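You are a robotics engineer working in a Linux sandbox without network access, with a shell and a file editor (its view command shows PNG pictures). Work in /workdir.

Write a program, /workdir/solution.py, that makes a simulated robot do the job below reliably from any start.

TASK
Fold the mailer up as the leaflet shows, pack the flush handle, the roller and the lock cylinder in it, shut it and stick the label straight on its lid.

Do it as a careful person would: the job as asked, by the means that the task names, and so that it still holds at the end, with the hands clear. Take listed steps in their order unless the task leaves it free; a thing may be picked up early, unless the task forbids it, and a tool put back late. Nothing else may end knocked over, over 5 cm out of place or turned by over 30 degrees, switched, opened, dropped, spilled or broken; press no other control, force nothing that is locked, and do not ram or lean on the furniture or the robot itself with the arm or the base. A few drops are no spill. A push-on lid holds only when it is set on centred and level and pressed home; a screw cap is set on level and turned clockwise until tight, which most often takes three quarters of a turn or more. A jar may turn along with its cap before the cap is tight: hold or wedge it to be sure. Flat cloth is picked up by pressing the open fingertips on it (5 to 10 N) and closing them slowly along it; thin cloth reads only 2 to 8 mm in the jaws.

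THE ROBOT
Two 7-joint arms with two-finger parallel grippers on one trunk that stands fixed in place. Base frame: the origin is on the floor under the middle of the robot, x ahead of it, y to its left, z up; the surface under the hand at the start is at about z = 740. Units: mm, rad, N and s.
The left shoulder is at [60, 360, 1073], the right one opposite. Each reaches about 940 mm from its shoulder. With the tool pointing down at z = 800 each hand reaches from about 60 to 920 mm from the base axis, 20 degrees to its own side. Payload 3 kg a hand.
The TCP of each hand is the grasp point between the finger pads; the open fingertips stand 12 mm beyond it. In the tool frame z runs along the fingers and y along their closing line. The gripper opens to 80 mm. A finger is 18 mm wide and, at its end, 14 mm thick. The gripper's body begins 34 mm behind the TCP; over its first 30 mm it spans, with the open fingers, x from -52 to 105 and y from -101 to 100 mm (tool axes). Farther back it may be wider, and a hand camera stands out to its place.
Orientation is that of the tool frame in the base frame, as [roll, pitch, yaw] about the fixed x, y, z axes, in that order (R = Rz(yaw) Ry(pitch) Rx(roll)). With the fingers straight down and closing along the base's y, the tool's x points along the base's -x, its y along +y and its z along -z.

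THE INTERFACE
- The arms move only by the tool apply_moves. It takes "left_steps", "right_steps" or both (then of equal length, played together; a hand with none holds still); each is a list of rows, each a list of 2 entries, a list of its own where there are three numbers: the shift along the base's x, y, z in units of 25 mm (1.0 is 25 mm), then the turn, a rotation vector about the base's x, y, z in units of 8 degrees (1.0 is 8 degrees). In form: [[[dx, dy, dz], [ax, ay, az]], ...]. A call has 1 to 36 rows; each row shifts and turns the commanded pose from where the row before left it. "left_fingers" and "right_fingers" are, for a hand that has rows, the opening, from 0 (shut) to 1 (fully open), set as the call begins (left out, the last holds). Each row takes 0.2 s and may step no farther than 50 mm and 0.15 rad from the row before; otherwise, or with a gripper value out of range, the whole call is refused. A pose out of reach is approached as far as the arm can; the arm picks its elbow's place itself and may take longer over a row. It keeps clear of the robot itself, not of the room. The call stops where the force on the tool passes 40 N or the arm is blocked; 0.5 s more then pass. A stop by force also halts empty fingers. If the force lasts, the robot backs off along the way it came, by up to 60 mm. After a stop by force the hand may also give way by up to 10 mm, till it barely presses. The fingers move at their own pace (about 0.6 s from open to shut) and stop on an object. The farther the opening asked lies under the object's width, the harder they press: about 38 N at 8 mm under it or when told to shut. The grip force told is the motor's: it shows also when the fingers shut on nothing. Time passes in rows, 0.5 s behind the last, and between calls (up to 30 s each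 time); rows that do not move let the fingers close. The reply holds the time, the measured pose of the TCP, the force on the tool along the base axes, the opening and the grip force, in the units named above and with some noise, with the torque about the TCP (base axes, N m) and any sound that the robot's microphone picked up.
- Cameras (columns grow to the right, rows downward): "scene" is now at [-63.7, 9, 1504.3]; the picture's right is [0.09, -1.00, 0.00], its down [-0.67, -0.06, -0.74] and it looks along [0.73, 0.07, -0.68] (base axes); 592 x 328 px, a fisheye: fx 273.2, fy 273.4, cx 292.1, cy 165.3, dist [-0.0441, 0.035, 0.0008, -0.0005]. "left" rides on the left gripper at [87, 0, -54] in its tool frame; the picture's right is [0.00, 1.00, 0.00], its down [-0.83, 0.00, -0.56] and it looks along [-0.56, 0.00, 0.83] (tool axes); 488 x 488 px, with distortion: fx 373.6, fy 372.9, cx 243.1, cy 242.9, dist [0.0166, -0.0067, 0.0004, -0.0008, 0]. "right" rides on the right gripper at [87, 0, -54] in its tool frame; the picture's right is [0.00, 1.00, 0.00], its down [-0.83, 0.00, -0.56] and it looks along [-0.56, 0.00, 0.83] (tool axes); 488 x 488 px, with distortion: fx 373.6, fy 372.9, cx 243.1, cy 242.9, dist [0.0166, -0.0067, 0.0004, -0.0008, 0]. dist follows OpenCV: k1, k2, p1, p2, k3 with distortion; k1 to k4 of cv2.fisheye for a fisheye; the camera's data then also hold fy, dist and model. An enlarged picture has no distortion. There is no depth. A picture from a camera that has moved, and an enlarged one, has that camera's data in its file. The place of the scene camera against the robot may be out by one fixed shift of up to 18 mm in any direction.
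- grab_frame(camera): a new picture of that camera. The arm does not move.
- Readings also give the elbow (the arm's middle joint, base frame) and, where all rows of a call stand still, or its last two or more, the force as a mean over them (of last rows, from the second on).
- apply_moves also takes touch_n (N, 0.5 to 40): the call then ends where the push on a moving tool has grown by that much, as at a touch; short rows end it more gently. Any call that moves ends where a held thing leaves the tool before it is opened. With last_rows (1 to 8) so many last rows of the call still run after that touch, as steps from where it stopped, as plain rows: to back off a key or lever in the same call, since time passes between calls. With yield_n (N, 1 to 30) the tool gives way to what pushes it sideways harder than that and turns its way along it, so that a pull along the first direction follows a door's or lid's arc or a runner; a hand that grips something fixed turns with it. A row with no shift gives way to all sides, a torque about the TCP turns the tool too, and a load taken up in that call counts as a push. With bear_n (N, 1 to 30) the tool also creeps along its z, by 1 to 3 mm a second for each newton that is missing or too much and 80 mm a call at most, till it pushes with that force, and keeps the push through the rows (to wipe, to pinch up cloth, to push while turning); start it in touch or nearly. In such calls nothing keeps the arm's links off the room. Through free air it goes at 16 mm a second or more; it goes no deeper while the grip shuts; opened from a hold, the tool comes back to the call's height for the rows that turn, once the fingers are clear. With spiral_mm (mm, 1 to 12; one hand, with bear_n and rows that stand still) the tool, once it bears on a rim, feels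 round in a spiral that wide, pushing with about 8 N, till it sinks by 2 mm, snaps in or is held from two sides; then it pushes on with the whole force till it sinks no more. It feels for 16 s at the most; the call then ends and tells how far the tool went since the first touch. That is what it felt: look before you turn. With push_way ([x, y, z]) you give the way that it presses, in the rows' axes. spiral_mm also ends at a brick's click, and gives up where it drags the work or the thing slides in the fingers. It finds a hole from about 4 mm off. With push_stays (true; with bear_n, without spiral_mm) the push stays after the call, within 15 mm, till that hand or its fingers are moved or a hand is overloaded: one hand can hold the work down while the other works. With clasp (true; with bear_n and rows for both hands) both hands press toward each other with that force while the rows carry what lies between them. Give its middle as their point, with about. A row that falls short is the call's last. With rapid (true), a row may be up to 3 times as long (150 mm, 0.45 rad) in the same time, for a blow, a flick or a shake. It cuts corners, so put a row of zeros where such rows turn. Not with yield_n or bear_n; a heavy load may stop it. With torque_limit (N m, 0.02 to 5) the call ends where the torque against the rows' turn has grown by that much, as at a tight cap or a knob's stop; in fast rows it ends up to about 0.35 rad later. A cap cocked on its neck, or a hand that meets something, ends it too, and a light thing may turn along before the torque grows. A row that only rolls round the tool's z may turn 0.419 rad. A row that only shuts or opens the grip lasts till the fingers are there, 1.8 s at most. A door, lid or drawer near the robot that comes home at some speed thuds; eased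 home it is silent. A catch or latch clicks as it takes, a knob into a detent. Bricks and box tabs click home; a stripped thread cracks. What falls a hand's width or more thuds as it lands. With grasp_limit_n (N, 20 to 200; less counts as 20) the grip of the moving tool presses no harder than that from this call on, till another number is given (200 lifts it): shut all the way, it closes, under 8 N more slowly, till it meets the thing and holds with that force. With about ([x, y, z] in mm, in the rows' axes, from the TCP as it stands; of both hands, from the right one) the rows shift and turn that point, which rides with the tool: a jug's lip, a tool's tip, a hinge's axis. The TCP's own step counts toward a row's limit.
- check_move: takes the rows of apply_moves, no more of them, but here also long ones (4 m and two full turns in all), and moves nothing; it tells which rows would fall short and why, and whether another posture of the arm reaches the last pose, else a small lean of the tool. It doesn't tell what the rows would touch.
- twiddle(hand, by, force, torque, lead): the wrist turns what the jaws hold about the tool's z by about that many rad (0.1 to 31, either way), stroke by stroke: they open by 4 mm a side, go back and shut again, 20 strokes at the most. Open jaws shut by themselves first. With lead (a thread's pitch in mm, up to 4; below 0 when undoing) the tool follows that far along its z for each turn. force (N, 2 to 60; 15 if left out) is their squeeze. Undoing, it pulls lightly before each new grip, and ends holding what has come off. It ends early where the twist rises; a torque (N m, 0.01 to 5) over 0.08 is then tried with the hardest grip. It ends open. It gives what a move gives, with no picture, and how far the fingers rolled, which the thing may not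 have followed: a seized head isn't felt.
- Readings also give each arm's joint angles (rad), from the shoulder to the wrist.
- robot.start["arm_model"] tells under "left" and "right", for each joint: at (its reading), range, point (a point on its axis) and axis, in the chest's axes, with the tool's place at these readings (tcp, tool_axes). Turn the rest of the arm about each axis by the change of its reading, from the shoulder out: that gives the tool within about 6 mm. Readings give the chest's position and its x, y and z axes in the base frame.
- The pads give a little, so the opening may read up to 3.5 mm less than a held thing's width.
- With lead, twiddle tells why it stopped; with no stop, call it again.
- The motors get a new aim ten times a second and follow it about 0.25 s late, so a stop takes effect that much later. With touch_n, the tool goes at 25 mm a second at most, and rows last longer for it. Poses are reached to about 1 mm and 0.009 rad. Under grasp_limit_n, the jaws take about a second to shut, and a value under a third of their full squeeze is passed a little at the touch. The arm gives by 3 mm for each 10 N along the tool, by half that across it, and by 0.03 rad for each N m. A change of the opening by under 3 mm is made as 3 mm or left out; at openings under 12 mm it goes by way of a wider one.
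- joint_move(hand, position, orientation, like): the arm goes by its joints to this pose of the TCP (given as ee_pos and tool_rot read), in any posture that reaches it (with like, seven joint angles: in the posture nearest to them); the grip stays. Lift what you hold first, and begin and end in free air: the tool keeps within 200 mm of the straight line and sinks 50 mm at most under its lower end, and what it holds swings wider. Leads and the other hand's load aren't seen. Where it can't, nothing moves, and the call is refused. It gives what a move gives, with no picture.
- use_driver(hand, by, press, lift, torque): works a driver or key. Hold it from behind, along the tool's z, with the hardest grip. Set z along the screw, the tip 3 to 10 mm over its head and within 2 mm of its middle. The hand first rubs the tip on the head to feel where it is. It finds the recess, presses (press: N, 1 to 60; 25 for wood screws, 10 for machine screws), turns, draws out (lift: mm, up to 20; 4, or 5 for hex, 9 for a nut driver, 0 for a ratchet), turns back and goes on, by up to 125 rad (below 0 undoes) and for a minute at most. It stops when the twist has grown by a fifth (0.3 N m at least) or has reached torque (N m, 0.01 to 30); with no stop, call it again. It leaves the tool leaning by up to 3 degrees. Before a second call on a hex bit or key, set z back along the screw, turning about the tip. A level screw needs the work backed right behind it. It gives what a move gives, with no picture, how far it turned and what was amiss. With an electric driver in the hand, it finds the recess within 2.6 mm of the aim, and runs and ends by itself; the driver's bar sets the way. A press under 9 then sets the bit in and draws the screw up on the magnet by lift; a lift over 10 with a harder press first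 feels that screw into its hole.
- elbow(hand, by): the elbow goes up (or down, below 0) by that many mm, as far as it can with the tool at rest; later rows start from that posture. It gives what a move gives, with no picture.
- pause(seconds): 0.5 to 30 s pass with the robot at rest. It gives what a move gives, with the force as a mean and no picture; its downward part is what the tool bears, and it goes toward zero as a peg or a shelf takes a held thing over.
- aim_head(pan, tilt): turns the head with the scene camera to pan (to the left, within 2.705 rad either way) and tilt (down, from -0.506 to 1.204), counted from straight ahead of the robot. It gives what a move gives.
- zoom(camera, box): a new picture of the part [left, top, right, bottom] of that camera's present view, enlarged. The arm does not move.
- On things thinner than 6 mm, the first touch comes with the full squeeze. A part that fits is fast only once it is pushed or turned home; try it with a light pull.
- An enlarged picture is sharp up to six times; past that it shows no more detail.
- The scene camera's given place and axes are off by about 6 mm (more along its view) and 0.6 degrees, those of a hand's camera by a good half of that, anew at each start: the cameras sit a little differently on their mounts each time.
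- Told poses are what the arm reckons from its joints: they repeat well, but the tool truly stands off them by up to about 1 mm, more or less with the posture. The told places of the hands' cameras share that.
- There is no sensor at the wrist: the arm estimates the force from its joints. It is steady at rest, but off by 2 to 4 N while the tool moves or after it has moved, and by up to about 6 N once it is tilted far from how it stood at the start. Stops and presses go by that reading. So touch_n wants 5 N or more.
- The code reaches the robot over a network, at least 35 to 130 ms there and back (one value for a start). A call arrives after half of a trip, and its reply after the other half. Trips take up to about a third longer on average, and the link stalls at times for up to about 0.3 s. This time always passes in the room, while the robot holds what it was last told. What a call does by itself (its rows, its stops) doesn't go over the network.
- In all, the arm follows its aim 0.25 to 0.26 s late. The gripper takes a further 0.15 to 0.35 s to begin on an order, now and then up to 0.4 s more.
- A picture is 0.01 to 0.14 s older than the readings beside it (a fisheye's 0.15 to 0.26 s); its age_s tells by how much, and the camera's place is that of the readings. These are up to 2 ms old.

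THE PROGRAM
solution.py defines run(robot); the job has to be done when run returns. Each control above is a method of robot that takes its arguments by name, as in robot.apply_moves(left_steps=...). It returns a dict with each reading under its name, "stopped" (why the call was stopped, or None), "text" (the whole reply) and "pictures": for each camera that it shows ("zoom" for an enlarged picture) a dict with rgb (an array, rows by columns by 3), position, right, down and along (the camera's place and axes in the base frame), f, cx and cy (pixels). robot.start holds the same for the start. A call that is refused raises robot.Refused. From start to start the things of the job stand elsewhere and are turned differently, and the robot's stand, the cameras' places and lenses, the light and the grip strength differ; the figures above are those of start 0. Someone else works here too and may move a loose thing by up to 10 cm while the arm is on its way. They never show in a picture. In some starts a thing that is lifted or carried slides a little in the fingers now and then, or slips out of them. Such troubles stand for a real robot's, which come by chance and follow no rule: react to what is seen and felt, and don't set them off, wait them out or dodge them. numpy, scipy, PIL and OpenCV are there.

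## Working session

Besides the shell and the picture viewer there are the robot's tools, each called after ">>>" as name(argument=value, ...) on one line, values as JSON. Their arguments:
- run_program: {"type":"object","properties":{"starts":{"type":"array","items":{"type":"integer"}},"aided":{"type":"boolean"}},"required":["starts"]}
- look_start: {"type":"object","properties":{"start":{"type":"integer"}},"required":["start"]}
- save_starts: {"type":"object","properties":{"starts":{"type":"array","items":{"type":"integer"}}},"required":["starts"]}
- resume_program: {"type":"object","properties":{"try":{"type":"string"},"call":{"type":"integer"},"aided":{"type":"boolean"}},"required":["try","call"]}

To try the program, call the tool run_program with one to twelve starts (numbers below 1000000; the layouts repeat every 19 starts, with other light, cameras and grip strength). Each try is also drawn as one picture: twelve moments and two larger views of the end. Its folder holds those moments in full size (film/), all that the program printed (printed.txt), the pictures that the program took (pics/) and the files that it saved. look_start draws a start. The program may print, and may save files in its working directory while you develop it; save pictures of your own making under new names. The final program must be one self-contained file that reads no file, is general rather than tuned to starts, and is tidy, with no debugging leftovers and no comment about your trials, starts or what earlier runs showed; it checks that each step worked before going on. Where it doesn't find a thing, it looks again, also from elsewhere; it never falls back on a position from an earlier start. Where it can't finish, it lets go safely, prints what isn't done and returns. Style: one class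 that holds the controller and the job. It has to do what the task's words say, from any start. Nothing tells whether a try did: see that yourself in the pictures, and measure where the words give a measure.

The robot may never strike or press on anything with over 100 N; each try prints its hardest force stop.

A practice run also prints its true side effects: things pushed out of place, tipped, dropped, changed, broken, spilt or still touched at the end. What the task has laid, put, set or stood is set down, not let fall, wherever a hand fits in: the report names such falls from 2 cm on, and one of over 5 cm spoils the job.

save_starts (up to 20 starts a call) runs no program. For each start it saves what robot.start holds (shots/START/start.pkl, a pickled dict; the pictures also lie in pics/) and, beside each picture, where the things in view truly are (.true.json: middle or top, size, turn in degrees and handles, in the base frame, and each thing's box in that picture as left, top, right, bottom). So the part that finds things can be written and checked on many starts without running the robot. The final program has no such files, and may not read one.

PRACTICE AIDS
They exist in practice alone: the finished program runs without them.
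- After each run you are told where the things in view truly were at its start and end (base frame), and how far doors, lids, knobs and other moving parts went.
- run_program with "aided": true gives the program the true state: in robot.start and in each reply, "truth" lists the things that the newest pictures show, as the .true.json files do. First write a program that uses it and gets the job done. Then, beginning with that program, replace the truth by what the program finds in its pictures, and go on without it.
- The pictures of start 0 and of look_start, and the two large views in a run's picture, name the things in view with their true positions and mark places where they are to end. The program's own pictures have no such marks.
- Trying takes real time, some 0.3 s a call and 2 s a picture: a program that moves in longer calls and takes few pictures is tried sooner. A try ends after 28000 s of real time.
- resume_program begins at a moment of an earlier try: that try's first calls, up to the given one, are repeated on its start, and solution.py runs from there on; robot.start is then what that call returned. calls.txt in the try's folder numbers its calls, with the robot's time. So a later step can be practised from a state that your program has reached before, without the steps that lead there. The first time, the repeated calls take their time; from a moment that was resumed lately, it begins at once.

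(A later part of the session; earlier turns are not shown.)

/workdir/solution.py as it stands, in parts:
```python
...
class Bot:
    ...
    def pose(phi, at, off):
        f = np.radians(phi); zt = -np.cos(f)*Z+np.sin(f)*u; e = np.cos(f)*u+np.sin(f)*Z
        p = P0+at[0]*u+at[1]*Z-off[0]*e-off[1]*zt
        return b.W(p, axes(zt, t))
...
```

View /workdir/v/lay.png

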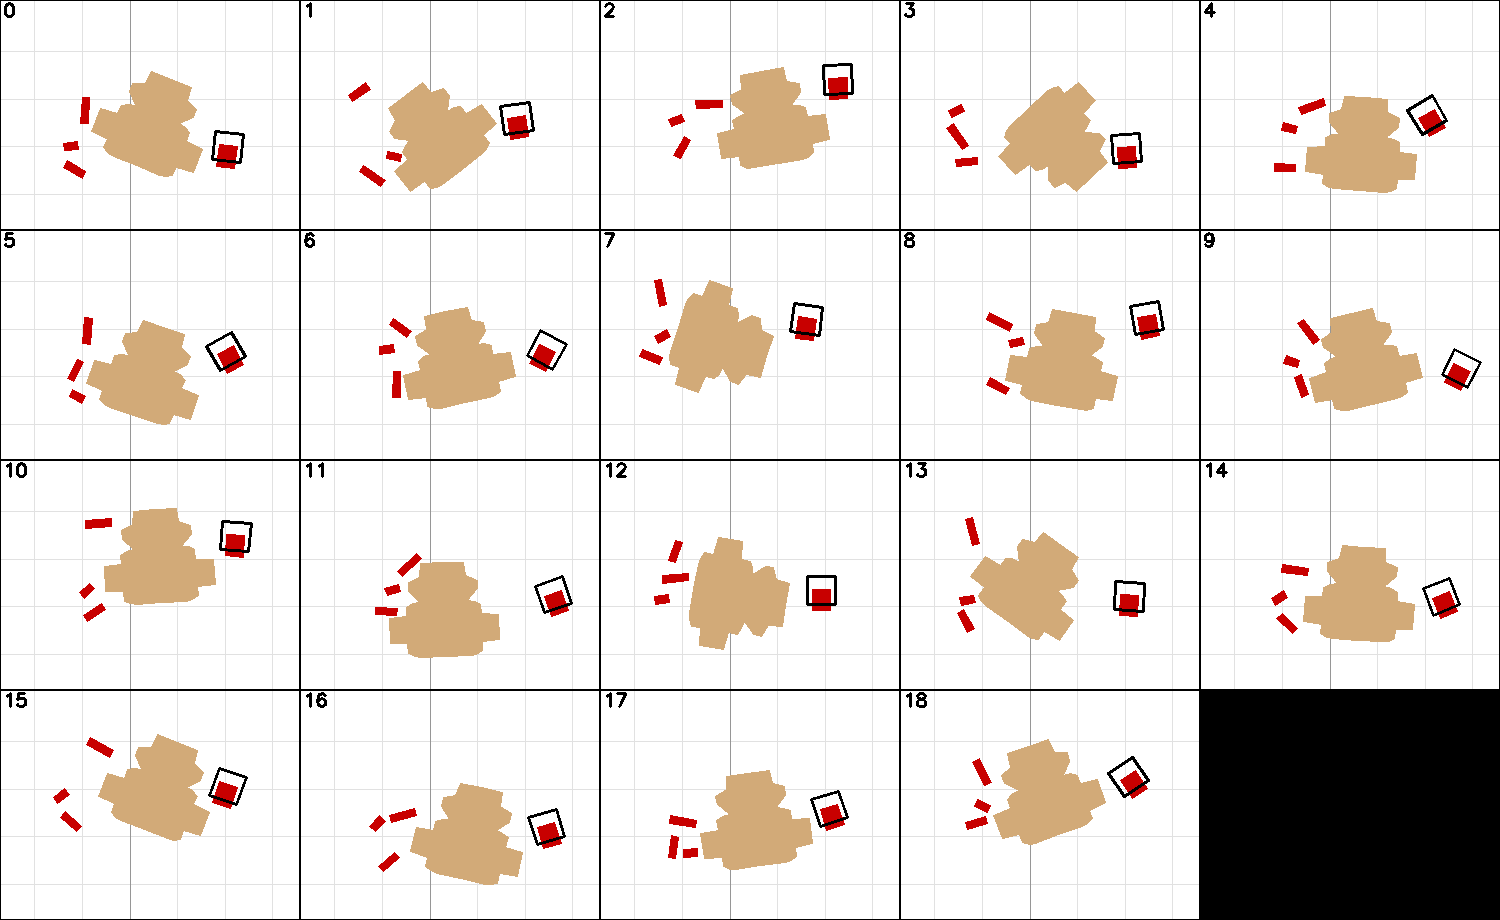

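```bash
cd /workdir; ls; cat lib0.py; echo ------; cat exp.py; echo -----
```

```text
dev.py
exp.py
lib0.py
mont.py
pics
runs
shots
solution.py
start0
v
import numpy as np, cv2, pickle, json
from scipy.spatial.transform import Rotation as Rot, Slerp
np.set_printoptions(precision=1, suppress=True, linewidth=200)
def E(s, a): return Rot.from_euler(s, a, degrees=True)
def V(*a): return np.array(a, float)
def axes(z, x):
    z = np.array(z, float); z /= np.linalg.norm(z)
    x = np.array(x, float); x -= z*(x@z); x /= np.linalg.norm(x)
    return Rot.from_matrix(np.stack([x, np.cross(z, x), z], 1))
DOWN = axes([0, 0, -1], [-1, 0, 0])
HANDS = ('left', 'right')
class Abort(Exception): pass
def run(robot):
    try: main(robot)
    except Abort: print('ABORT')
class Bot:
    strict = True
    def __init__(s, robot):
        s.robot = robot; s.r = robot.start
        s.cmd = {h: s.meas(h) for h in HANDS}
        s.T = {}
        s.upd(s.r)
        s.quiet = False
    def meas(s, h): return np.array(s.r[h+'_ee_pos']), Rot.from_euler('xyz', s.r[h+'_tool_rot'])
    def upd(s, r):
        for t in r.get('truth') or []: s.T[t['name']] = t
    def frame(s):
        m = s.T['mailer']; s.o = V(m['centre'][0], m['centre'][1], 740); s.M = E('z', m['yaw'])
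    def W(s, p, R=None):
        q = s.o+s.M.apply(np.array(p, float))
        return q if R is None else (q, s.M*R)
    def tip(s, p, R, off=(0, 0, 12)):
        """pose whose tool point `off` is at mailer point p"""
        return s.W(np.array(p, float)-R.apply(np.array(off, float)), R)
    def move(s, step=40, turn=0.13, hold=0, fingers=None, **kw):
        paths = {h: kw.pop(h) for h in HANDS if h in kw}
        paths = {h: ([w] if isinstance(w, tuple) else list(w)) for h, w in paths.items()}
        n = max(len(w) for w in paths.values())
        for h, w in paths.items(): w += [w[-1]]*(n-len(w))
        cur = {h: s.cmd[h] for h in paths}; poses = {h: [] for h in paths}
        for i in range(n):
            k = 1
            for h, w in paths.items():
                k = max(k, int(np.ceil(np.linalg.norm(w[i][0]-cur[h][0])/step)), int(np.ceil((w[i][1]*cur[h][1].inv()).magnitude()/turn)))
            for h, w in paths.items():
                rv = (w[i][1]*cur[h][1].inv()).as_rotvec()
                for j in range(1, k+1): poses[h].append((cur[h][0]+(w[i][0]-cur[h][0])*j/k, Rot.from_rotvec(rv*j/k)*cur[h][1]))
                cur[h] = w[i]
        for h in poses: poses[h] += [poses[h][-1]]*hold
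        N = len(poses[h])
        for a in range(0, N, 36):
            args = dict(kw)
            for h in poses:
                rows = []; c = s.cmd[h]
                for p in poses[h][a:a+36]:
                    rows.append([((p[0]-c[0])/25).tolist(), (np.degrees((p[1]*c[1].inv()).as_rotvec())/8).tolist()]); c = p
                args[h+'_steps'] = rows; s.cmd[h] = c
                if fingers and h in fingers: args[h+'_fingers'] = fingers[h]/80
            s.r = r = s.robot.apply_moves(**args)
            extra = [l for l in r['text'].split('\n') if 'reach' in l or 'sound' in l or 'click' in l or 'heard' in l]
            short = any('reach' in l for l in extra)
            if not s.quiet or extra or r['stopped']:
                print(' | '.join('%s p%s e%s F%s o%.1f' % (h[0], s.M.inv().apply(s.meas(h)[0]+s.meas(h)[1].apply([0,0,12])-s.o), s.M.inv().apply(s.meas(h)[0]-s.cmd[h][0]), s.M.inv().apply(r[h+'_force']), r[h+'_opening']) for h in (HANDS if s.both else poses)), r['stopped'] or '', ' '.join(extra))
            if r['stopped'] or short:
                for h in poses: s.cmd[h] = s.meas(h)
                if s.strict: raise Abort()
                return False
        return True
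    both = False
    def angles(s, cam='scene', show=None):
        r = s.robot.grab_frame(camera=cam); s.upd(r)
        T = {t['name']: t for t in r['truth']}
        out = {n[7:].replace('left ', 'L').replace('right ', 'R'): round(t['now']) for n, t in T.items() if 'now' in t and n.startswith('mailer') and abs(t['now']) >= 1}
        m = T.get('mailer')
        print('   ANG', out, m and (m['centre'], m['yaw'], m['tilt']))
        return r
    def press(s, h, n, way=(0, 0, -1), rows=3):
        s.r = r = s.robot.apply_moves(**{h+'_steps': [[[0, 0, 0], [0, 0, 0]]]*rows}, bear_n=n, push_stays=True, push_way=list(way))
        s.cmd[h] = s.meas(h)
        print('press', h, s.loc(h), r[h+'_force'], r['stopped'], s.notes())
    def loc(s, h): return s.M.inv().apply(s.meas(h)[0]+s.meas(h)[1].apply([0, 0, 12])-s.o)
    def notes(s):
        return ' '.join(l for l in s.r['text'].split('\n') if not l.startswith(('time', 'left_', 'right_', 'chest', 'head', 'left joints', 'right joints')))
Z = V(0, 0, 1)
def plane(b, P0, u, side):
    """pose builder in the fold plane; side=+1/-1 picks where the camera is"""
    t = np.cross(Z, u)*side
    def pose(phi, at, off):
        f = np.radians(phi); zt = -np.cos(f)*Z+np.sin(f)*u; e = np.cos(f)*u+np.sin(f)*Z
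        p = P0+at[0]*u+at[1]*Z-off[0]*e-off[1]*zt
        return b.W(p, axes(zt, t))
    return pose
def st(b, h, tag):
    r = b.r; f = b.M.inv().apply
    print(tag, 'o%.1f g%.0f' % (r[h+'_opening'], r[h+'_finger_force']), 'F', f(r[h+'_force']), 'T', f(r[h+'_torque']), 'e', f(b.meas(h)[0]-b.cmd[h][0]), (r['stopped'] or '')[:40])
def sd(a): return np.sin(np.radians(a))
def cd(a): return np.cos(np.radians(a))
def stage1(b, h, P0, u, side, L, th=0, press=9, top=33, verbose=True, first=5, p0=-1.9):
    pose = plane(b, P0, u, side)
    Lc = L*cd(th); w = min(Lc+8, 76); d = w+14-Lc-5
    def at(phi, w, z): return pose(phi, (-d, z+max(0, -14*sd(phi))), (-w/2-14, 12))
    if th > 5: p0 = 1
    b.move(**{h: at(p0, w, 100)}, fingers={h: w})
    b.move(**{h: at(p0, w, 8)})
    w = b.r[h+'_opening']
    b.move(**{h: at(p0, w, 3.5)}, step=3)
    d += 7
    b.move(**{h: at(p0, w, 3.5)}, step=4)
    b.move(**{h: at(p0, w, 3-press)}, step=3)
    if verbose: st(b, h, 'press')
    def upd():
        nonlocal d, w
        d -= (w-b.r[h+'_opening'])/2; w = b.r[h+'_opening']
    for ww, phi in ((Lc-first, 8), (Lc-16, top)):
        b.move(**{h: b.cmd[h]}, hold=2, fingers={h: ww}, grasp_limit_n=200); upd()
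        if verbose: st(b, h, 'close')
        b.move(**{h: at(phi, w, 3-press)}, turn=0.07)
    st(b, h, 'tilt'); b.angles()
    b.move(**{h: at(top, w, 3-press+2)})
    b.move(**{h: b.cmd[h]}, hold=2, fingers={h: w+8})
    d -= 6
    b.move(**{h: [at(top, w, 8), at(top, w, 20)]}, step=5)
    b.move(**{h: at(10, w, 100)}, fingers={h: 80})
def stage2(b, h, P0, u, side, L, th, to, wait=0, deep=12):
    pose = plane(b, P0, u, side)
    phi = max(th-90, -30); w = 40
    R = L-deep+12
    def held(a): return pose(a-90, (R*cd(a), 1.5+R*sd(a)), (0, 0))
    edge = (L*cd(th), 1.5+L*sd(th))
    s = min(deep, (edge[1]-9)/cd(phi))
    b.move(**{h: pose(phi, (edge[0]+15, 100), (w/2, 12-s))}, fingers={h: w})
    b.move(**{h: pose(phi, (edge[0]+10, edge[1]), (w/2, 12-s))}, step=20)
    b.move(**{h: pose(phi, edge, (w/2+2, 12-s))}, step=5)
    b.move(**{h: b.cmd[h]}, hold=3, fingers={h: 0}, grasp_limit_n=20); st(b, h, 'hook %.0f' % s); b.angles()
    R = L-s+12
    b.move(**{h: held(phi+90)}, step=5, hold=2); st(b, h, 'align'); b.angles()
    b.move(**{h: b.cmd[h]}, hold=2, fingers={h: 0}, grasp_limit_n=200)
    b.move(**{h: [held(a) for a in np.linspace(phi+90, to, 10)[1:]]}, hold=2+5*wait); st(b, h, 'fold'); b.angles()
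    b.move(**{h: [held(a) for a in np.linspace(to, 75, 5)[1:]]}, hold=2); st(b, h, 'back'); b.angles()
    b.move(**{h: b.cmd[h]}, hold=2, fingers={h: 70})
    b.move(**{h: pose(-15, (25, 130), (0, 0))})
------
def main(robot):
    b = Bot(robot); b.frame(); b.quiet = True
    RL = axes([0, 0, -1], [0, -1, 0])
    s = np.sign(RL.apply([0, 1, 0])[0])
    def P(x, z): return dict(left=b.tip([-x, 0, z], RL, (0, 24*s, 12)), right=b.tip([x, 0, z], RL, (0, -24*s, 12)))
    def path(f, pts): return {h: [f(*p)[h] for p in pts] for h in HANDS}
    def ang(tag):
        T = {t['name']: t for t in robot.grab_frame(camera='scene')['truth']}
        print(tag, [[T.get('mailer %s %s' % (sd_, n), {}).get('now') for n in ('outer wall', 'wall top', 'inner wall')] for sd_ in HANDS], T.get('mailer', {}).get('centre'))
    b.move(**P(240, 130), fingers={'left': 20, 'right': 20})
    b.move(**P(240, 12))
    b.move(**path(P, [(238, 0.7), (226, 0.7)]), step=3, hold=1)
    b.move(**path(P, [(225.5, 10), (223, 20)]), step=2.5); ang('20')
    b.move(**path(P, [(219, 26)]), step=5)
    for x, z, wait in ((200, 36, 0), (176, 36, 0), (176, 36, 150), (150, 40, 0), (125, 40, 0), (110, 30, 0)):
        b.move(**path(P, [(213, 26), (x, z)]), step=6, hold=2+wait); ang('at %d %d' % (x, wait))
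        b.move(**path(P, [(213, 26), (232, 14)]), step=10, hold=2); ang(' rest')
    robot.pause(seconds=30); ang('later')
-----
```

View /workdir/start0/pics/000_scene.png

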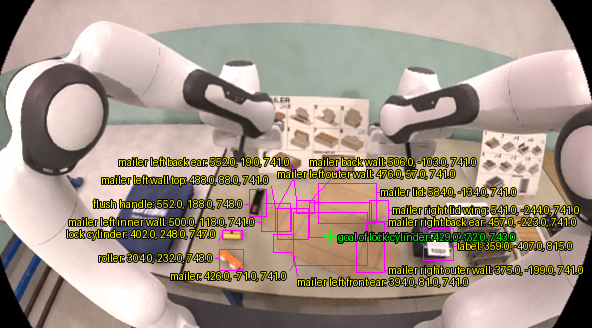

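```bash
cd /workdir
cat > lib1.py <<'E'
import numpy as np, cv2
from scipy.spatial.transform import Rotation as Rot
np.set_printoptions(precision=1, suppress=True, linewidth=200)
def E(s, a): return Rot.from_euler(s, a, degrees=True)
def V(*a): return np.array(a, float)
def sd(a): return np.sin(np.radians(a))
def cd(a): return np.cos(np.radians(a))
def axes(z, x):
    z = np.array(z, float); z /= np.linalg.norm(z)
    x = np.array(x, float); x -= z*(x@z); x /= np.linalg.norm(x)
    return Rot.from_matrix(np.stack([x, np.cross(z, x), z], 1))
HANDS = ('left', 'right'); SG = {'left': -1, 'right': 1}; OTHER = {'left': 'right', 'right': 'left'}
RX = axes([0, 0, -1], [0, -1, 0])      # closing along mailer x, camera to the front; tool y = -x
def at(p, R, off=(0, 0, 12)): return (np.array(p, float)-R.apply(np.array(off, float)), R)
def about(pose, c, R): return (np.array(c, float)+R.apply(pose[0]-np.array(c, float)), R*pose[1])
def up(pose, dz=0, d=(0, 0, 0)): return (pose[0]+V(0, 0, dz)+np.array(d, float), pose[1])
def back(pose, d): return (pose[0]-pose[1].apply([0, 0, d]), pose[1])
class Abort(Exception): pass
def run(robot):
    b = Bot(robot)
    try: main(b)
    except Abort: print('ABORT'); b.ang('end')
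class Bot:
    strict = True
    def __init__(s, robot):
        s.robot = robot; s.r = robot.start; s.n = 0
        s.cmd = {h: s.meas(h) for h in HANDS}; s.T = {}; s.upd(s.r)
    def meas(s, h): return np.array(s.r[h+'_ee_pos']), Rot.from_euler('xyz', s.r[h+'_tool_rot'])
    def upd(s, r):
        for t in r.get('truth') or []: s.T[t['name']] = t
    def frame(s, look=True):
        if look: s.ang('frame')
        m = s.T['mailer']; s.o = V(m['centre'][0], m['centre'][1], 740); s.M = E('z', m['yaw'])
    def W(s, p): return s.o+s.M.apply(p[0]), s.M*p[1]
    def L(s, p): return s.M.inv().apply(p[0]-s.o), s.M.inv()*p[1]
    def now(s, h): return s.L(s.cmd[h])
    def go(s, step=40, turn=0.13, hold=0, w=None, **kw):
        paths = {h: kw.pop(h) for h in HANDS if h in kw}
        paths = {h: [s.W(p) for p in ([q] if isinstance(q, tuple) else q)] for h, q in paths.items()}
        for h in HANDS:
            if h not in paths: paths[h] = [s.cmd[h]]
        n = max(len(q) for q in paths.values())
        for q in paths.values(): q += [q[-1]]*(n-len(q))
        cur = dict(s.cmd); poses = {h: [] for h in paths}
        for i in range(n):
            k = 1
            for h, q in paths.items():
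                k = max(k, int(np.ceil(np.linalg.norm(q[i][0]-cur[h][0])/step)), int(np.ceil((q[i][1]*cur[h][1].inv()).magnitude()/turn)))
            for h, q in paths.items():
                rv = (q[i][1]*cur[h][1].inv()).as_rotvec()
                for j in range(1, k+1): poses[h].append((cur[h][0]+(q[i][0]-cur[h][0])*j/k, Rot.from_rotvec(rv*j/k)*cur[h][1]))
                cur[h] = q[i]
        for h in poses: poses[h] += [poses[h][-1]]*hold
        for a in range(0, len(poses[h]), 36):
            args = dict(kw)
            for h in poses:
                rows = []; c = s.cmd[h]
                for p in poses[h][a:a+36]:
                    rows.append([((p[0]-c[0])/25).tolist(), (np.degrees((p[1]*c[1].inv()).as_rotvec())/8).tolist()]); c = p
                args[h+'_steps'] = rows; s.cmd[h] = c
                if w and h in w and a == 0: args[h+'_fingers'] = w[h]/80
            s.r = r = s.robot.apply_moves(**args); s.n += 1
            extra = [l for l in r['text'].split('\n') if 'reach' in l or 'sound' in l or 'click' in l or 'heard' in l]
            err = max(np.linalg.norm(s.meas(h)[0]-s.cmd[h][0]) for h in HANDS)
            short = any('reach' in l for l in extra) or err > 12
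            if extra or r['stopped'] or short: s.st('call %d' % s.n, ' '.join(extra)[:400])
            if r['stopped'] or short:
                s.cmd = {h: s.meas(h) for h in HANDS}
                if s.strict: raise Abort()
                return False
        return True
    def st(s, tag, more=''):
        f = s.M.inv().apply
        print(tag, ' | '.join('%s p%s e%s F%s o%.1f' % (h[0], s.L(s.meas(h))[0].round(), f(s.meas(h)[0]-s.cmd[h][0]), f(s.r[h+'_force']), s.r[h+'_opening']) for h in HANDS), s.r['stopped'] or '', more)
    def ang(s, tag, cams=('scene',)):
        T = {}
        for c in cams:
            r = s.robot.grab_frame(camera=c); s.upd(r); s.n += 1
            T.update({t['name']: t for t in r['truth']})
        def short(n): return n[7:].replace('left ', 'L').replace('right ', 'R').replace('wall top', 'top').replace(' wall', '').replace('lid wing', 'wing').replace(' flap', '').replace('front ear', 'fe').replace('back ear', 'be')
        out = ' '.join('%s=%d' % (short(n), round(t['now'])) for n, t in T.items() if 'now' in t and n.startswith('mailer') and abs(t['now']) >= 1)
        m = T.get('mailer'); loc = ''
        if m and hasattr(s, 'o'): loc = '@%s yaw%+.1f tilt%s' % (s.M.inv().apply(V(*m['centre'])-s.o), (m['yaw']-s.M.as_euler('zyx', degrees=True)[0]+180) % 360-180, m['tilt'])
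        print('  [%d] %s: %s %s' % (s.n, tag, out, loc))
def both(f, pts): return {h: [f(h, *p) for p in pts] for h in HANDS}
def squeeze(b, xh, L, y, top, w0=20, w1=20, lean=0, tilt1=0, dbg=False):
    """fold two opposite flaps"""
    def P(h, x, z, w, tilt=0):
        s = SG[h]; R = E('y', s*tilt)*E('x', -lean)*RX
        return at([s*x, y, z+5*sd(abs(lean))], R, (0, s*(w/2+14), 12))
    b.go(**both(P, [(xh+L+8, 130, w0)]), w={h: w0 for h in HANDS})
    b.go(**both(P, [(xh+L+8, 12, w0)]))
    b.go(**both(P, [(xh+L+7, 0.7, w0), (xh+L-4.2, 0.7, w0)]), step=3, hold=1)
    if dbg: b.st('squeeze')
    pts = [(xh+L-4.7, 10, w0), (xh+L-7, 19, w0)]
    b.go(**both(P, pts), step=2.5)
    if dbg: b.ang('20')
    def arc(t):
        if t <= 90: return (xh+L*cd(t)+1.5*sd(t)-1, 1.5+L*sd(t)-6-6*max(0, t-60)/30)
        return (xh+(L-12)*cd(t)+1.5*sd(t), 1.5+(L-12)*sd(t)-1.5*cd(t))
    b.go(**both(P, [arc(t)+(w0,) for t in range(35, 61, 5)]), step=6)
    if dbg: b.ang('60')
    b.go(**both(P, [arc(t)+(w0,) for t in range(65, 91, 5)]), step=6)
    if dbg: b.ang('90')
    if w1 != w0:
        b.go(**both(P, [arc(90)+(w0,), (arc(90)[0]+35, arc(90)[1], w0)]), step=12)
        b.go(**both(P, [(arc(90)[0]+35, arc(90)[1], w1, tilt1)]), w={h: w1 for h in HANDS}, hold=3)
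    ts = list(np.linspace(90, top, 10))
    b.go(**both(P, [arc(t)+(w1, tilt1) for t in ts]), step=8, hold=2)
    if dbg: b.st('top'); b.ang('top')
    b.go(**both(P, [arc(t)+(w1, tilt1) for t in ts[-2:3:-1]]+[(arc(100)[0], 75, w1, tilt1), (xh+10, 120, w1, 0)]), step=12)
E
cat > exp.py <<'E'
def main(b):
    b.frame(False)
    squeeze(b, 174.2, 55.8, 0, 172, dbg=True)
    b.ang('rest')
E
cat lib1.py exp.py > solution.py
```

```text
(no output)
```

>>> run_program(starts=[10], aided=true)

```text
start 10: the program ran to its end; ended at 18 s after 13 calls; force stops 0; side effects: none; picture: runs/034_start10/film.png
truly, at the start (base frame, mm): mailer middle [531.0, -124.0, 741.0], turned -86.0 degrees; flush handle middle [750.0, 133.0, 748.0], turned 94.0 degrees; mailer inside top [535.0, -124.0, 743.0], turned -86.0 degrees; roller middle [375.0, 151.0, 748.0], turned 123.0 degrees; lock cylinder middle [467.0, 181.0, 747.0], turned -46.0 degrees; label middle [656.0, -441.0, 815.0], turned -95.0 degrees; mailer right outer wall middle [541.0, -262.0, 741.0], turned to -0.0 degrees (shut 90.0, open 0.0); mailer right front ear middle [456.0, -259.0, 741.0], turned to -0.0 degrees (shut 90.0, open 0.0); mailer right wall top middle [543.0, -295.0, 741.0], turned to 0.0 degrees (shut 90.0, open 0.0); mailer front wall middle [446.0, -130.0, 741.0], turned to 0.0 degrees (shut 90.0, open 0.0); mailer right inner wall middle [545.0, -327.0, 741.0], turned to 0.0 degrees (shut 90.0, open 0.0); mailer right back ear middle [625.0, -248.0, 741.0], turned to 0.0 degrees (shut 90.0, open 0.0); mailer back wall middle [617.0, -118.0, 741.0], turned to -0.0 degrees (shut 90.0, open 0.0); mailer right lid wing middle [710.0, -231.0, 741.0], turned to 0.0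 degrees (shut 90.0, open 0.0); mailer lid middle [701.0, -113.0, 741.0], turned to -0.0 degrees (shut 90.0, open 0.0); mailer left front ear middle [438.0, 0.0, 741.0], turned to -0.0 degrees (shut 90.0, open 0.0)
truly, at the end (base frame, mm): mailer middle [533.0, -125.0, 741.0], turned -86.0 degrees; flush handle middle [750.0, 133.0, 748.0], turned 94.0 degrees; mailer inside top [537.0, -125.0, 743.0], turned -86.0 degrees; roller middle [375.0, 151.0, 748.0], turned 123.0 degrees; lock cylinder middle [467.0, 181.0, 747.0], turned -46.0 degrees; label middle [656.0, -441.0, 815.0], turned -95.0 degrees; mailer right inner wall middle [544.0, -299.0, 772.0], turned to 82.1 degrees (shut 90.0, open 0.0); mailer left inner wall middle [521.0, 49.0, 772.0], turned to 82.1 degrees (shut 90.0, open 0.0); mailer right wall top middle [544.0, -295.0, 743.0], turned to 6.5 degrees (shut 90.0, open 0.0); mailer left wall top middle [521.0, 46.0, 743.0], turned to 5.6 degrees (shut 90.0, open 0.0); mailer right outer wall middle [542.0, -263.0, 742.0], turned to 0.9 degrees (shut 90.0, open 0.0); mailer left outer wall middle [524.0, 13.0, 742.0], turned to 1.0 degrees (shut 90.0, open 0.0); mailer left front ear middle [440.0, -1.0, 742.0], turned to 0.0 degrees (shut 90.0, open 0.0); mailer right front ear middle [457.0, -260.0, 742.0], turned to -0.0 degrees (shut 90.0, open 0.0); mailer right back ear middle [626.0, -249.0, 742.0], turned to 0.0 degrees (shut 90.0, open 0.0); mailer left back ear middle [609.0, 10.0, 742.0], turned to 0.0 degrees (shut 90.0, open 0.0)
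truly, parts that move: mailer right outer wall turns from 90 (shut) to 0 (open) degrees: -0 at the start, -0 to 0.9 on the way, 0.9 at the end; mailer right front ear turns from 90 (shut) to 0 (open) degrees: -0 at the start, -0 to -0 on the way, -0 at the end; mailer right wall top turns from 90 (shut) to 0 (open) degrees: 0 at the start, 0 to 20.1 on the way, 6.5 at the end; mailer front wall turns from 90 (shut) to 0 (open) degrees: 0 at the start, 0 to 0 on the way, 0 at the end; mailer right inner wall turns from 90 (shut) to 0 (open) degrees: 0 at the start, 0 to 154.3 on the way, 82.1 at the end; mailer right back ear turns from 90 (shut) to 0 (open) degrees: 0 at the start, 0 to 0 on the way, 0 at the end; mailer back wall turns from 90 (shut) to 0 (open) degrees: -0 at the start, -0 to -0 on the way, -0 at the end; mailer right lid wing turns from 90 (shut) to 0 (open) degrees: 0 at the start, 0 to 0 on the way, 0 at the end
squeeze l p[-254.   -0.   12.] e[-4.3 -0.1 -0.4] F[-12.1  -0.4   2.2] o18.9 | r p[255.  -1.  13.] e[ 5.  -0.8  0.1] F[10.7 -0.4 -1.4] o18.6  
  [5] 20: Rinner=10 Linner=9 Rtop=9 Ltop=9 @[0.1 1.  1. ] yaw+0.0 tilt0
  [7] 60: Rinner=52 Linner=50 Rtop=9 Ltop=8 @[1.1 0.9 2. ] yaw+0.0 tilt0
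  [9] 90: Rinner=83 Linner=78 Rtop=10 Ltop=10 @[1.1 1.9 1. ] yaw+0.0 tilt0
top l p[-155.   -0.   22.] e[-0.4 -0.5  1.2] F[ 0.  -1.   5.4] o20.5 | r p[155.   0.  22.] e[-0.1  0.5  0.8] F[ 0.3 -0.9  2. ] o20.1  
  [11] top: Rinner=154 Linner=154 Ltop=18 Rtop=20 @[1.1 1.9 1. ] yaw+0.0 tilt0
  [13] rest: Rinner=82 Linner=82 Rtop=6 Ltop=6 Louter=1 @[1.1 1.9 1. ] yaw+0.0 tilt0
```

```bash
cd /workdir; cat >> lib1.py <<'E'
def handle(h, lean=0, z=42, y=0): return (V(SG[h]*175.5, y, z), E('x', -lean)*RX)
def rock(b, deg=62):
    G = {h: handle(h, 25, 40, -5) for h in HANDS}
    b.go(**{h: back(G[h], 45) for h in HANDS}, w={h: 36 for h in HANDS})
    b.go(**G, step=20)
    b.go(hold=2, w={h: 0 for h in HANDS}); b.st('grip')
    def P(h, a): return up(about(G[h], (0, -56.5, 1.5), E('x', a)), -1.5*min(1, a/20))
    ts = np.linspace(0, deg, 10)
    b.go(**both(P, [(a,) for a in ts[1:]]), hold=2); b.st('rock'); b.ang('rock')
    b.go(**both(P, [(a,) for a in ts[-2::-1]]), hold=1)
    b.go(hold=2, w={h: 30 for h in HANDS})
    b.go(**{h: up(G[h], 70) for h in HANDS}, step=20)
def sweep_front(b, top=145, start=22):
    Rh = E('x', -30)*RX; Rs = E('x', 22)*RX
    def H(z): return at([-20, 100, z], Rh, (-5, 0, 8))
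    zt = V(0, sd(22), -cd(22)); m = V(0, cd(22), sd(22)); h0 = V(35, -56.5, 1.5)
    def S(f):
        u = V(0, -cd(f), sd(f)); n = V(0, -sd(f), -cd(f))
        p = h0+58.5*u+1.5*n+12*zt-4*m if f < 68 else h0+(46.5-6*min(1, (f-68)/30))*u+5.5*n
        return at(p, Rs, (-5, 0, 8))
    s0 = up(S(start), d=(0, -12, 0))
    b.go(left=H(110), right=up(s0, 100), w={'left': 80, 'right': 30})
    b.go(left=H(14), right=s0)
    b.go(left=H(7-5.5), step=3, hold=1); b.st('hold')
    b.go(right=[S(f) for f in np.linspace(start, 90, 10)], step=8); b.st('90'); b.ang('90')
    fs = np.linspace(90, top, 7)
    b.go(right=[S(f) for f in fs[1:]], step=8, hold=2); b.st('top'); b.ang('top')
    b.go(right=[S(f) for f in np.linspace(top, 60, 10)[1:]]+[up(S(60), 50, (0, -10, 0))], step=12)
    b.go(left=H(110), right=up(S(60), 100, (60, -10, 0)))
E
cat > exp.py <<'E'
def main(b):
    b.frame()
    rock(b); b.frame()
    sweep_front(b)
    b.ang('rest')
E
cat lib1.py exp.py > solution.py; tail -3 runs/034_start10/calls.txt
```

```text
11 14.8 s grab_frame
12 18.0 s apply_moves
13 18.1 s grab_frame
```

>>> resume_program(try="runs/034_start10", call=13, aided=true)

```text
start 10: the program ran to its end; ended at 37 s after 12 calls; force stops 0; side effects: none; picture: runs/035_start10/film.png
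truly, at the start (base frame, mm): mailer middle [531.0, -124.0, 741.0], turned -86.0 degrees; flush handle middle [750.0, 133.0, 748.0], turned 94.0 degrees; mailer inside top [535.0, -124.0, 743.0], turned -86.0 degrees; roller middle [375.0, 151.0, 748.0], turned 123.0 degrees; lock cylinder middle [467.0, 181.0, 747.0], turned -46.0 degrees; label middle [656.0, -441.0, 815.0], turned -95.0 degrees; mailer right outer wall middle [541.0, -262.0, 741.0], turned to -0.0 degrees (shut 90.0, open 0.0); mailer right front ear middle [456.0, -259.0, 741.0], turned to -0.0 degrees (shut 90.0, open 0.0); mailer right wall top middle [543.0, -295.0, 741.0], turned to 0.0 degrees (shut 90.0, open 0.0); mailer front wall middle [446.0, -130.0, 741.0], turned to 0.0 degrees (shut 90.0, open 0.0); mailer right inner wall middle [545.0, -327.0, 741.0], turned to 0.0 degrees (shut 90.0, open 0.0); mailer right back ear middle [625.0, -248.0, 741.0], turned to 0.0 degrees (shut 90.0, open 0.0); mailer back wall middle [617.0, -118.0, 741.0], turned to -0.0 degrees (shut 90.0, open 0.0); mailer right lid wing middle [710.0, -231.0, 741.0], turned to 0.0 degrees (shut 90.0, open 0.0); mailer lid middle [701.0, -113.0, 741.0], turned to -0.0 degrees (shut 90.0, open 0.0); mailer left front ear middle [438.0, 0.0, 741.0], turned to -0.0 degrees (shut 90.0, open 0.0)
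truly, at the end (base frame, mm): mailer middle [531.0, -126.0, 742.0], turned -86.0 degrees; flush handle middle [750.0, 133.0, 748.0], turned 94.0 degrees; mailer inside top [535.0, -125.0, 743.0], turned -86.0 degrees; roller middle [375.0, 151.0, 748.0], turned 123.0 degrees; lock cylinder middle [467.0, 181.0, 747.0], turned -46.0 degrees; label middle [656.0, -441.0, 815.0], turned -95.0 degrees; mailer front wall middle [448.0, -131.0, 755.0], turned to 26.8 degrees (shut 90.0, open 0.0); mailer back wall middle [617.0, -120.0, 741.0], turned to 0.1 degrees (shut 90.0, open 0.0); mailer lid middle [701.0, -114.0, 742.0], turned to 0.3 degrees (shut 90.0, open 0.0); mailer right front ear middle [458.0, -261.0, 754.0], turned to 0.0 degrees (shut 90.0, open 0.0); mailer left back ear middle [606.0, 10.0, 742.0], turned to 0.0 degrees (shut 90.0, open 0.0); mailer left lid wing middle [693.0, 5.0, 742.0], turned to 0.0 degrees (shut 90.0, open 0.0); mailer left outer wall middle [521.0, 12.0, 742.0], turned to 0.0 degrees (shut 90.0, open 0.0); mailer right back ear middle [624.0, -249.0, 742.0], turned to 0.0 degrees (shut 90.0, open 0.0); mailer left inner wall middle [519.0, 50.0, 771.0], turned to 82.0 degrees (shut 90.0, open 0.0); mailer tuck flap middle [781.0, -108.0, 742.0], turned to 0.0 degrees (shut 90.0, open 0.0)
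truly, parts that move: mailer right outer wall turns from 90 (shut) to 0 (open) degrees: -0 at the start, -6.3 to 0.9 on the way, 0 at the end; mailer right front ear turns from 90 (shut) to 0 (open) degrees: -0 at the start, -0 to -0 on the way, 0 at the end; mailer right wall top turns from 90 (shut) to 0 (open) degrees: 0 at the start, 0 to 20.1 on the way, 3.8 at the end; mailer front wall turns from 90 (shut) to 0 (open) degrees: 0 at the start, 0 to 57.3 on the way, 26.8 at the end; mailer right inner wall turns from 90 (shut) to 0 (open) degrees: 0 at the start, 0 to 154.3 on the way, 82.1 at the end; mailer right back ear turns from 90 (shut) to 0 (open) degrees: 0 at the start, 0 to 0 on the way, 0 at the end; mailer back wall turns from 90 (shut) to 0 (open) degrees: -0 at the start, -0 to 0.1 on the way, 0.1 at the end; mailer right lid wing turns from 90 (shut) to 0 (open) degrees: 0 at the start, 0 to 0.1 on the way, 0.1 at the end
  [1] frame: Rinner=82 Linner=82 Rtop=6 Ltop=6 Louter=1 
grip l p[-174.   -5.   40.] e[ 1.1  0.4 -0.2] F[2.5 0.5 0.9] o2.5 | r p[174.  -4.  39.] e[-1.1  1.  -0.7] F[-2.4 -1.2  0.4] o2.5  
rock l p[-175.  -67.   66.] e[ 0.7 -0.8  2.5] F[4.5 0.4 8.5] o2.5 | r p[173. -66.  67.] e[-2.1  0.5  3.3] F[-1.2  0.8  7.9] o2.8  
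  [6] rock: Rinner=92 Linner=93 Rtop=4 Ltop=2 Router=-6 Louter=-6 front=57 @[ -0.7 -39.   54. ] yaw+0.0 tilt61
  [10] frame: Rinner=82 Linner=82 Rtop=4 Ltop=3 @[ 0.9 -2.1  2. ] yaw+0.0 tilt0
call 11 l p[-28.  94. 118.] e[-7.6 -5.4 -1.8] F[-1.7 -0.6  0.7] o80.0 | r p[  35. -130.  114.] e[-0.1  0.6 -0.4] F[2.7 0.9 0.6] o29.4  left hand out of reach, approached as far as the arm can: row 7 (row 7: the arm is stretched; short by 10.0 mm and 0.0 rad)
ABORT
  [12] end: front=27 Linner=82 @[0. 0. 2.] yaw+0.0 tilt0
```

```bash
cd /workdir; python3 - <<'E'
s=open('lib1.py').read()
s=s.replace("def rock(b, deg=62):","def rock(b, deg=62, to=None):")
s=s.replace("""b.go(hold=2, w={h: 0 for h in HANDS}); b.st('grip')
""","""b.go(hold=2, w={h: 0 for h in HANDS})
    if to:
        b.go(**{h: up(G[h], 4) for h in HANDS})
        b.o = V(to[0], to[1], 740); b.M = E('z', to[2])
        b.go(**{h: up(G[h], 4) for h in HANDS}, step=20, turn=0.05); b.go(**G)
""")
s=s.replace("Rh = E('x', -30)*RX; Rs","Rh = E('y', -15)*axes([0, 0, -1], [-1, 0, 0]); Rs")
s=s.replace("def H(z): return at([-20, 100, z], Rh, (-5, 0, 8))","def H(z): return at([-10, 130, z], Rh, (5, 0, 8))")
open('lib1.py','w').write(s)
E
cat > exp.py <<'E'
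def main(b):
    b.frame()
    rock(b, to=(500, -60, -90)); b.frame()
    sweep_front(b)
    b.ang('rest')
E
cat lib1.py exp.py > solution.py
```

```text
(no output)
```

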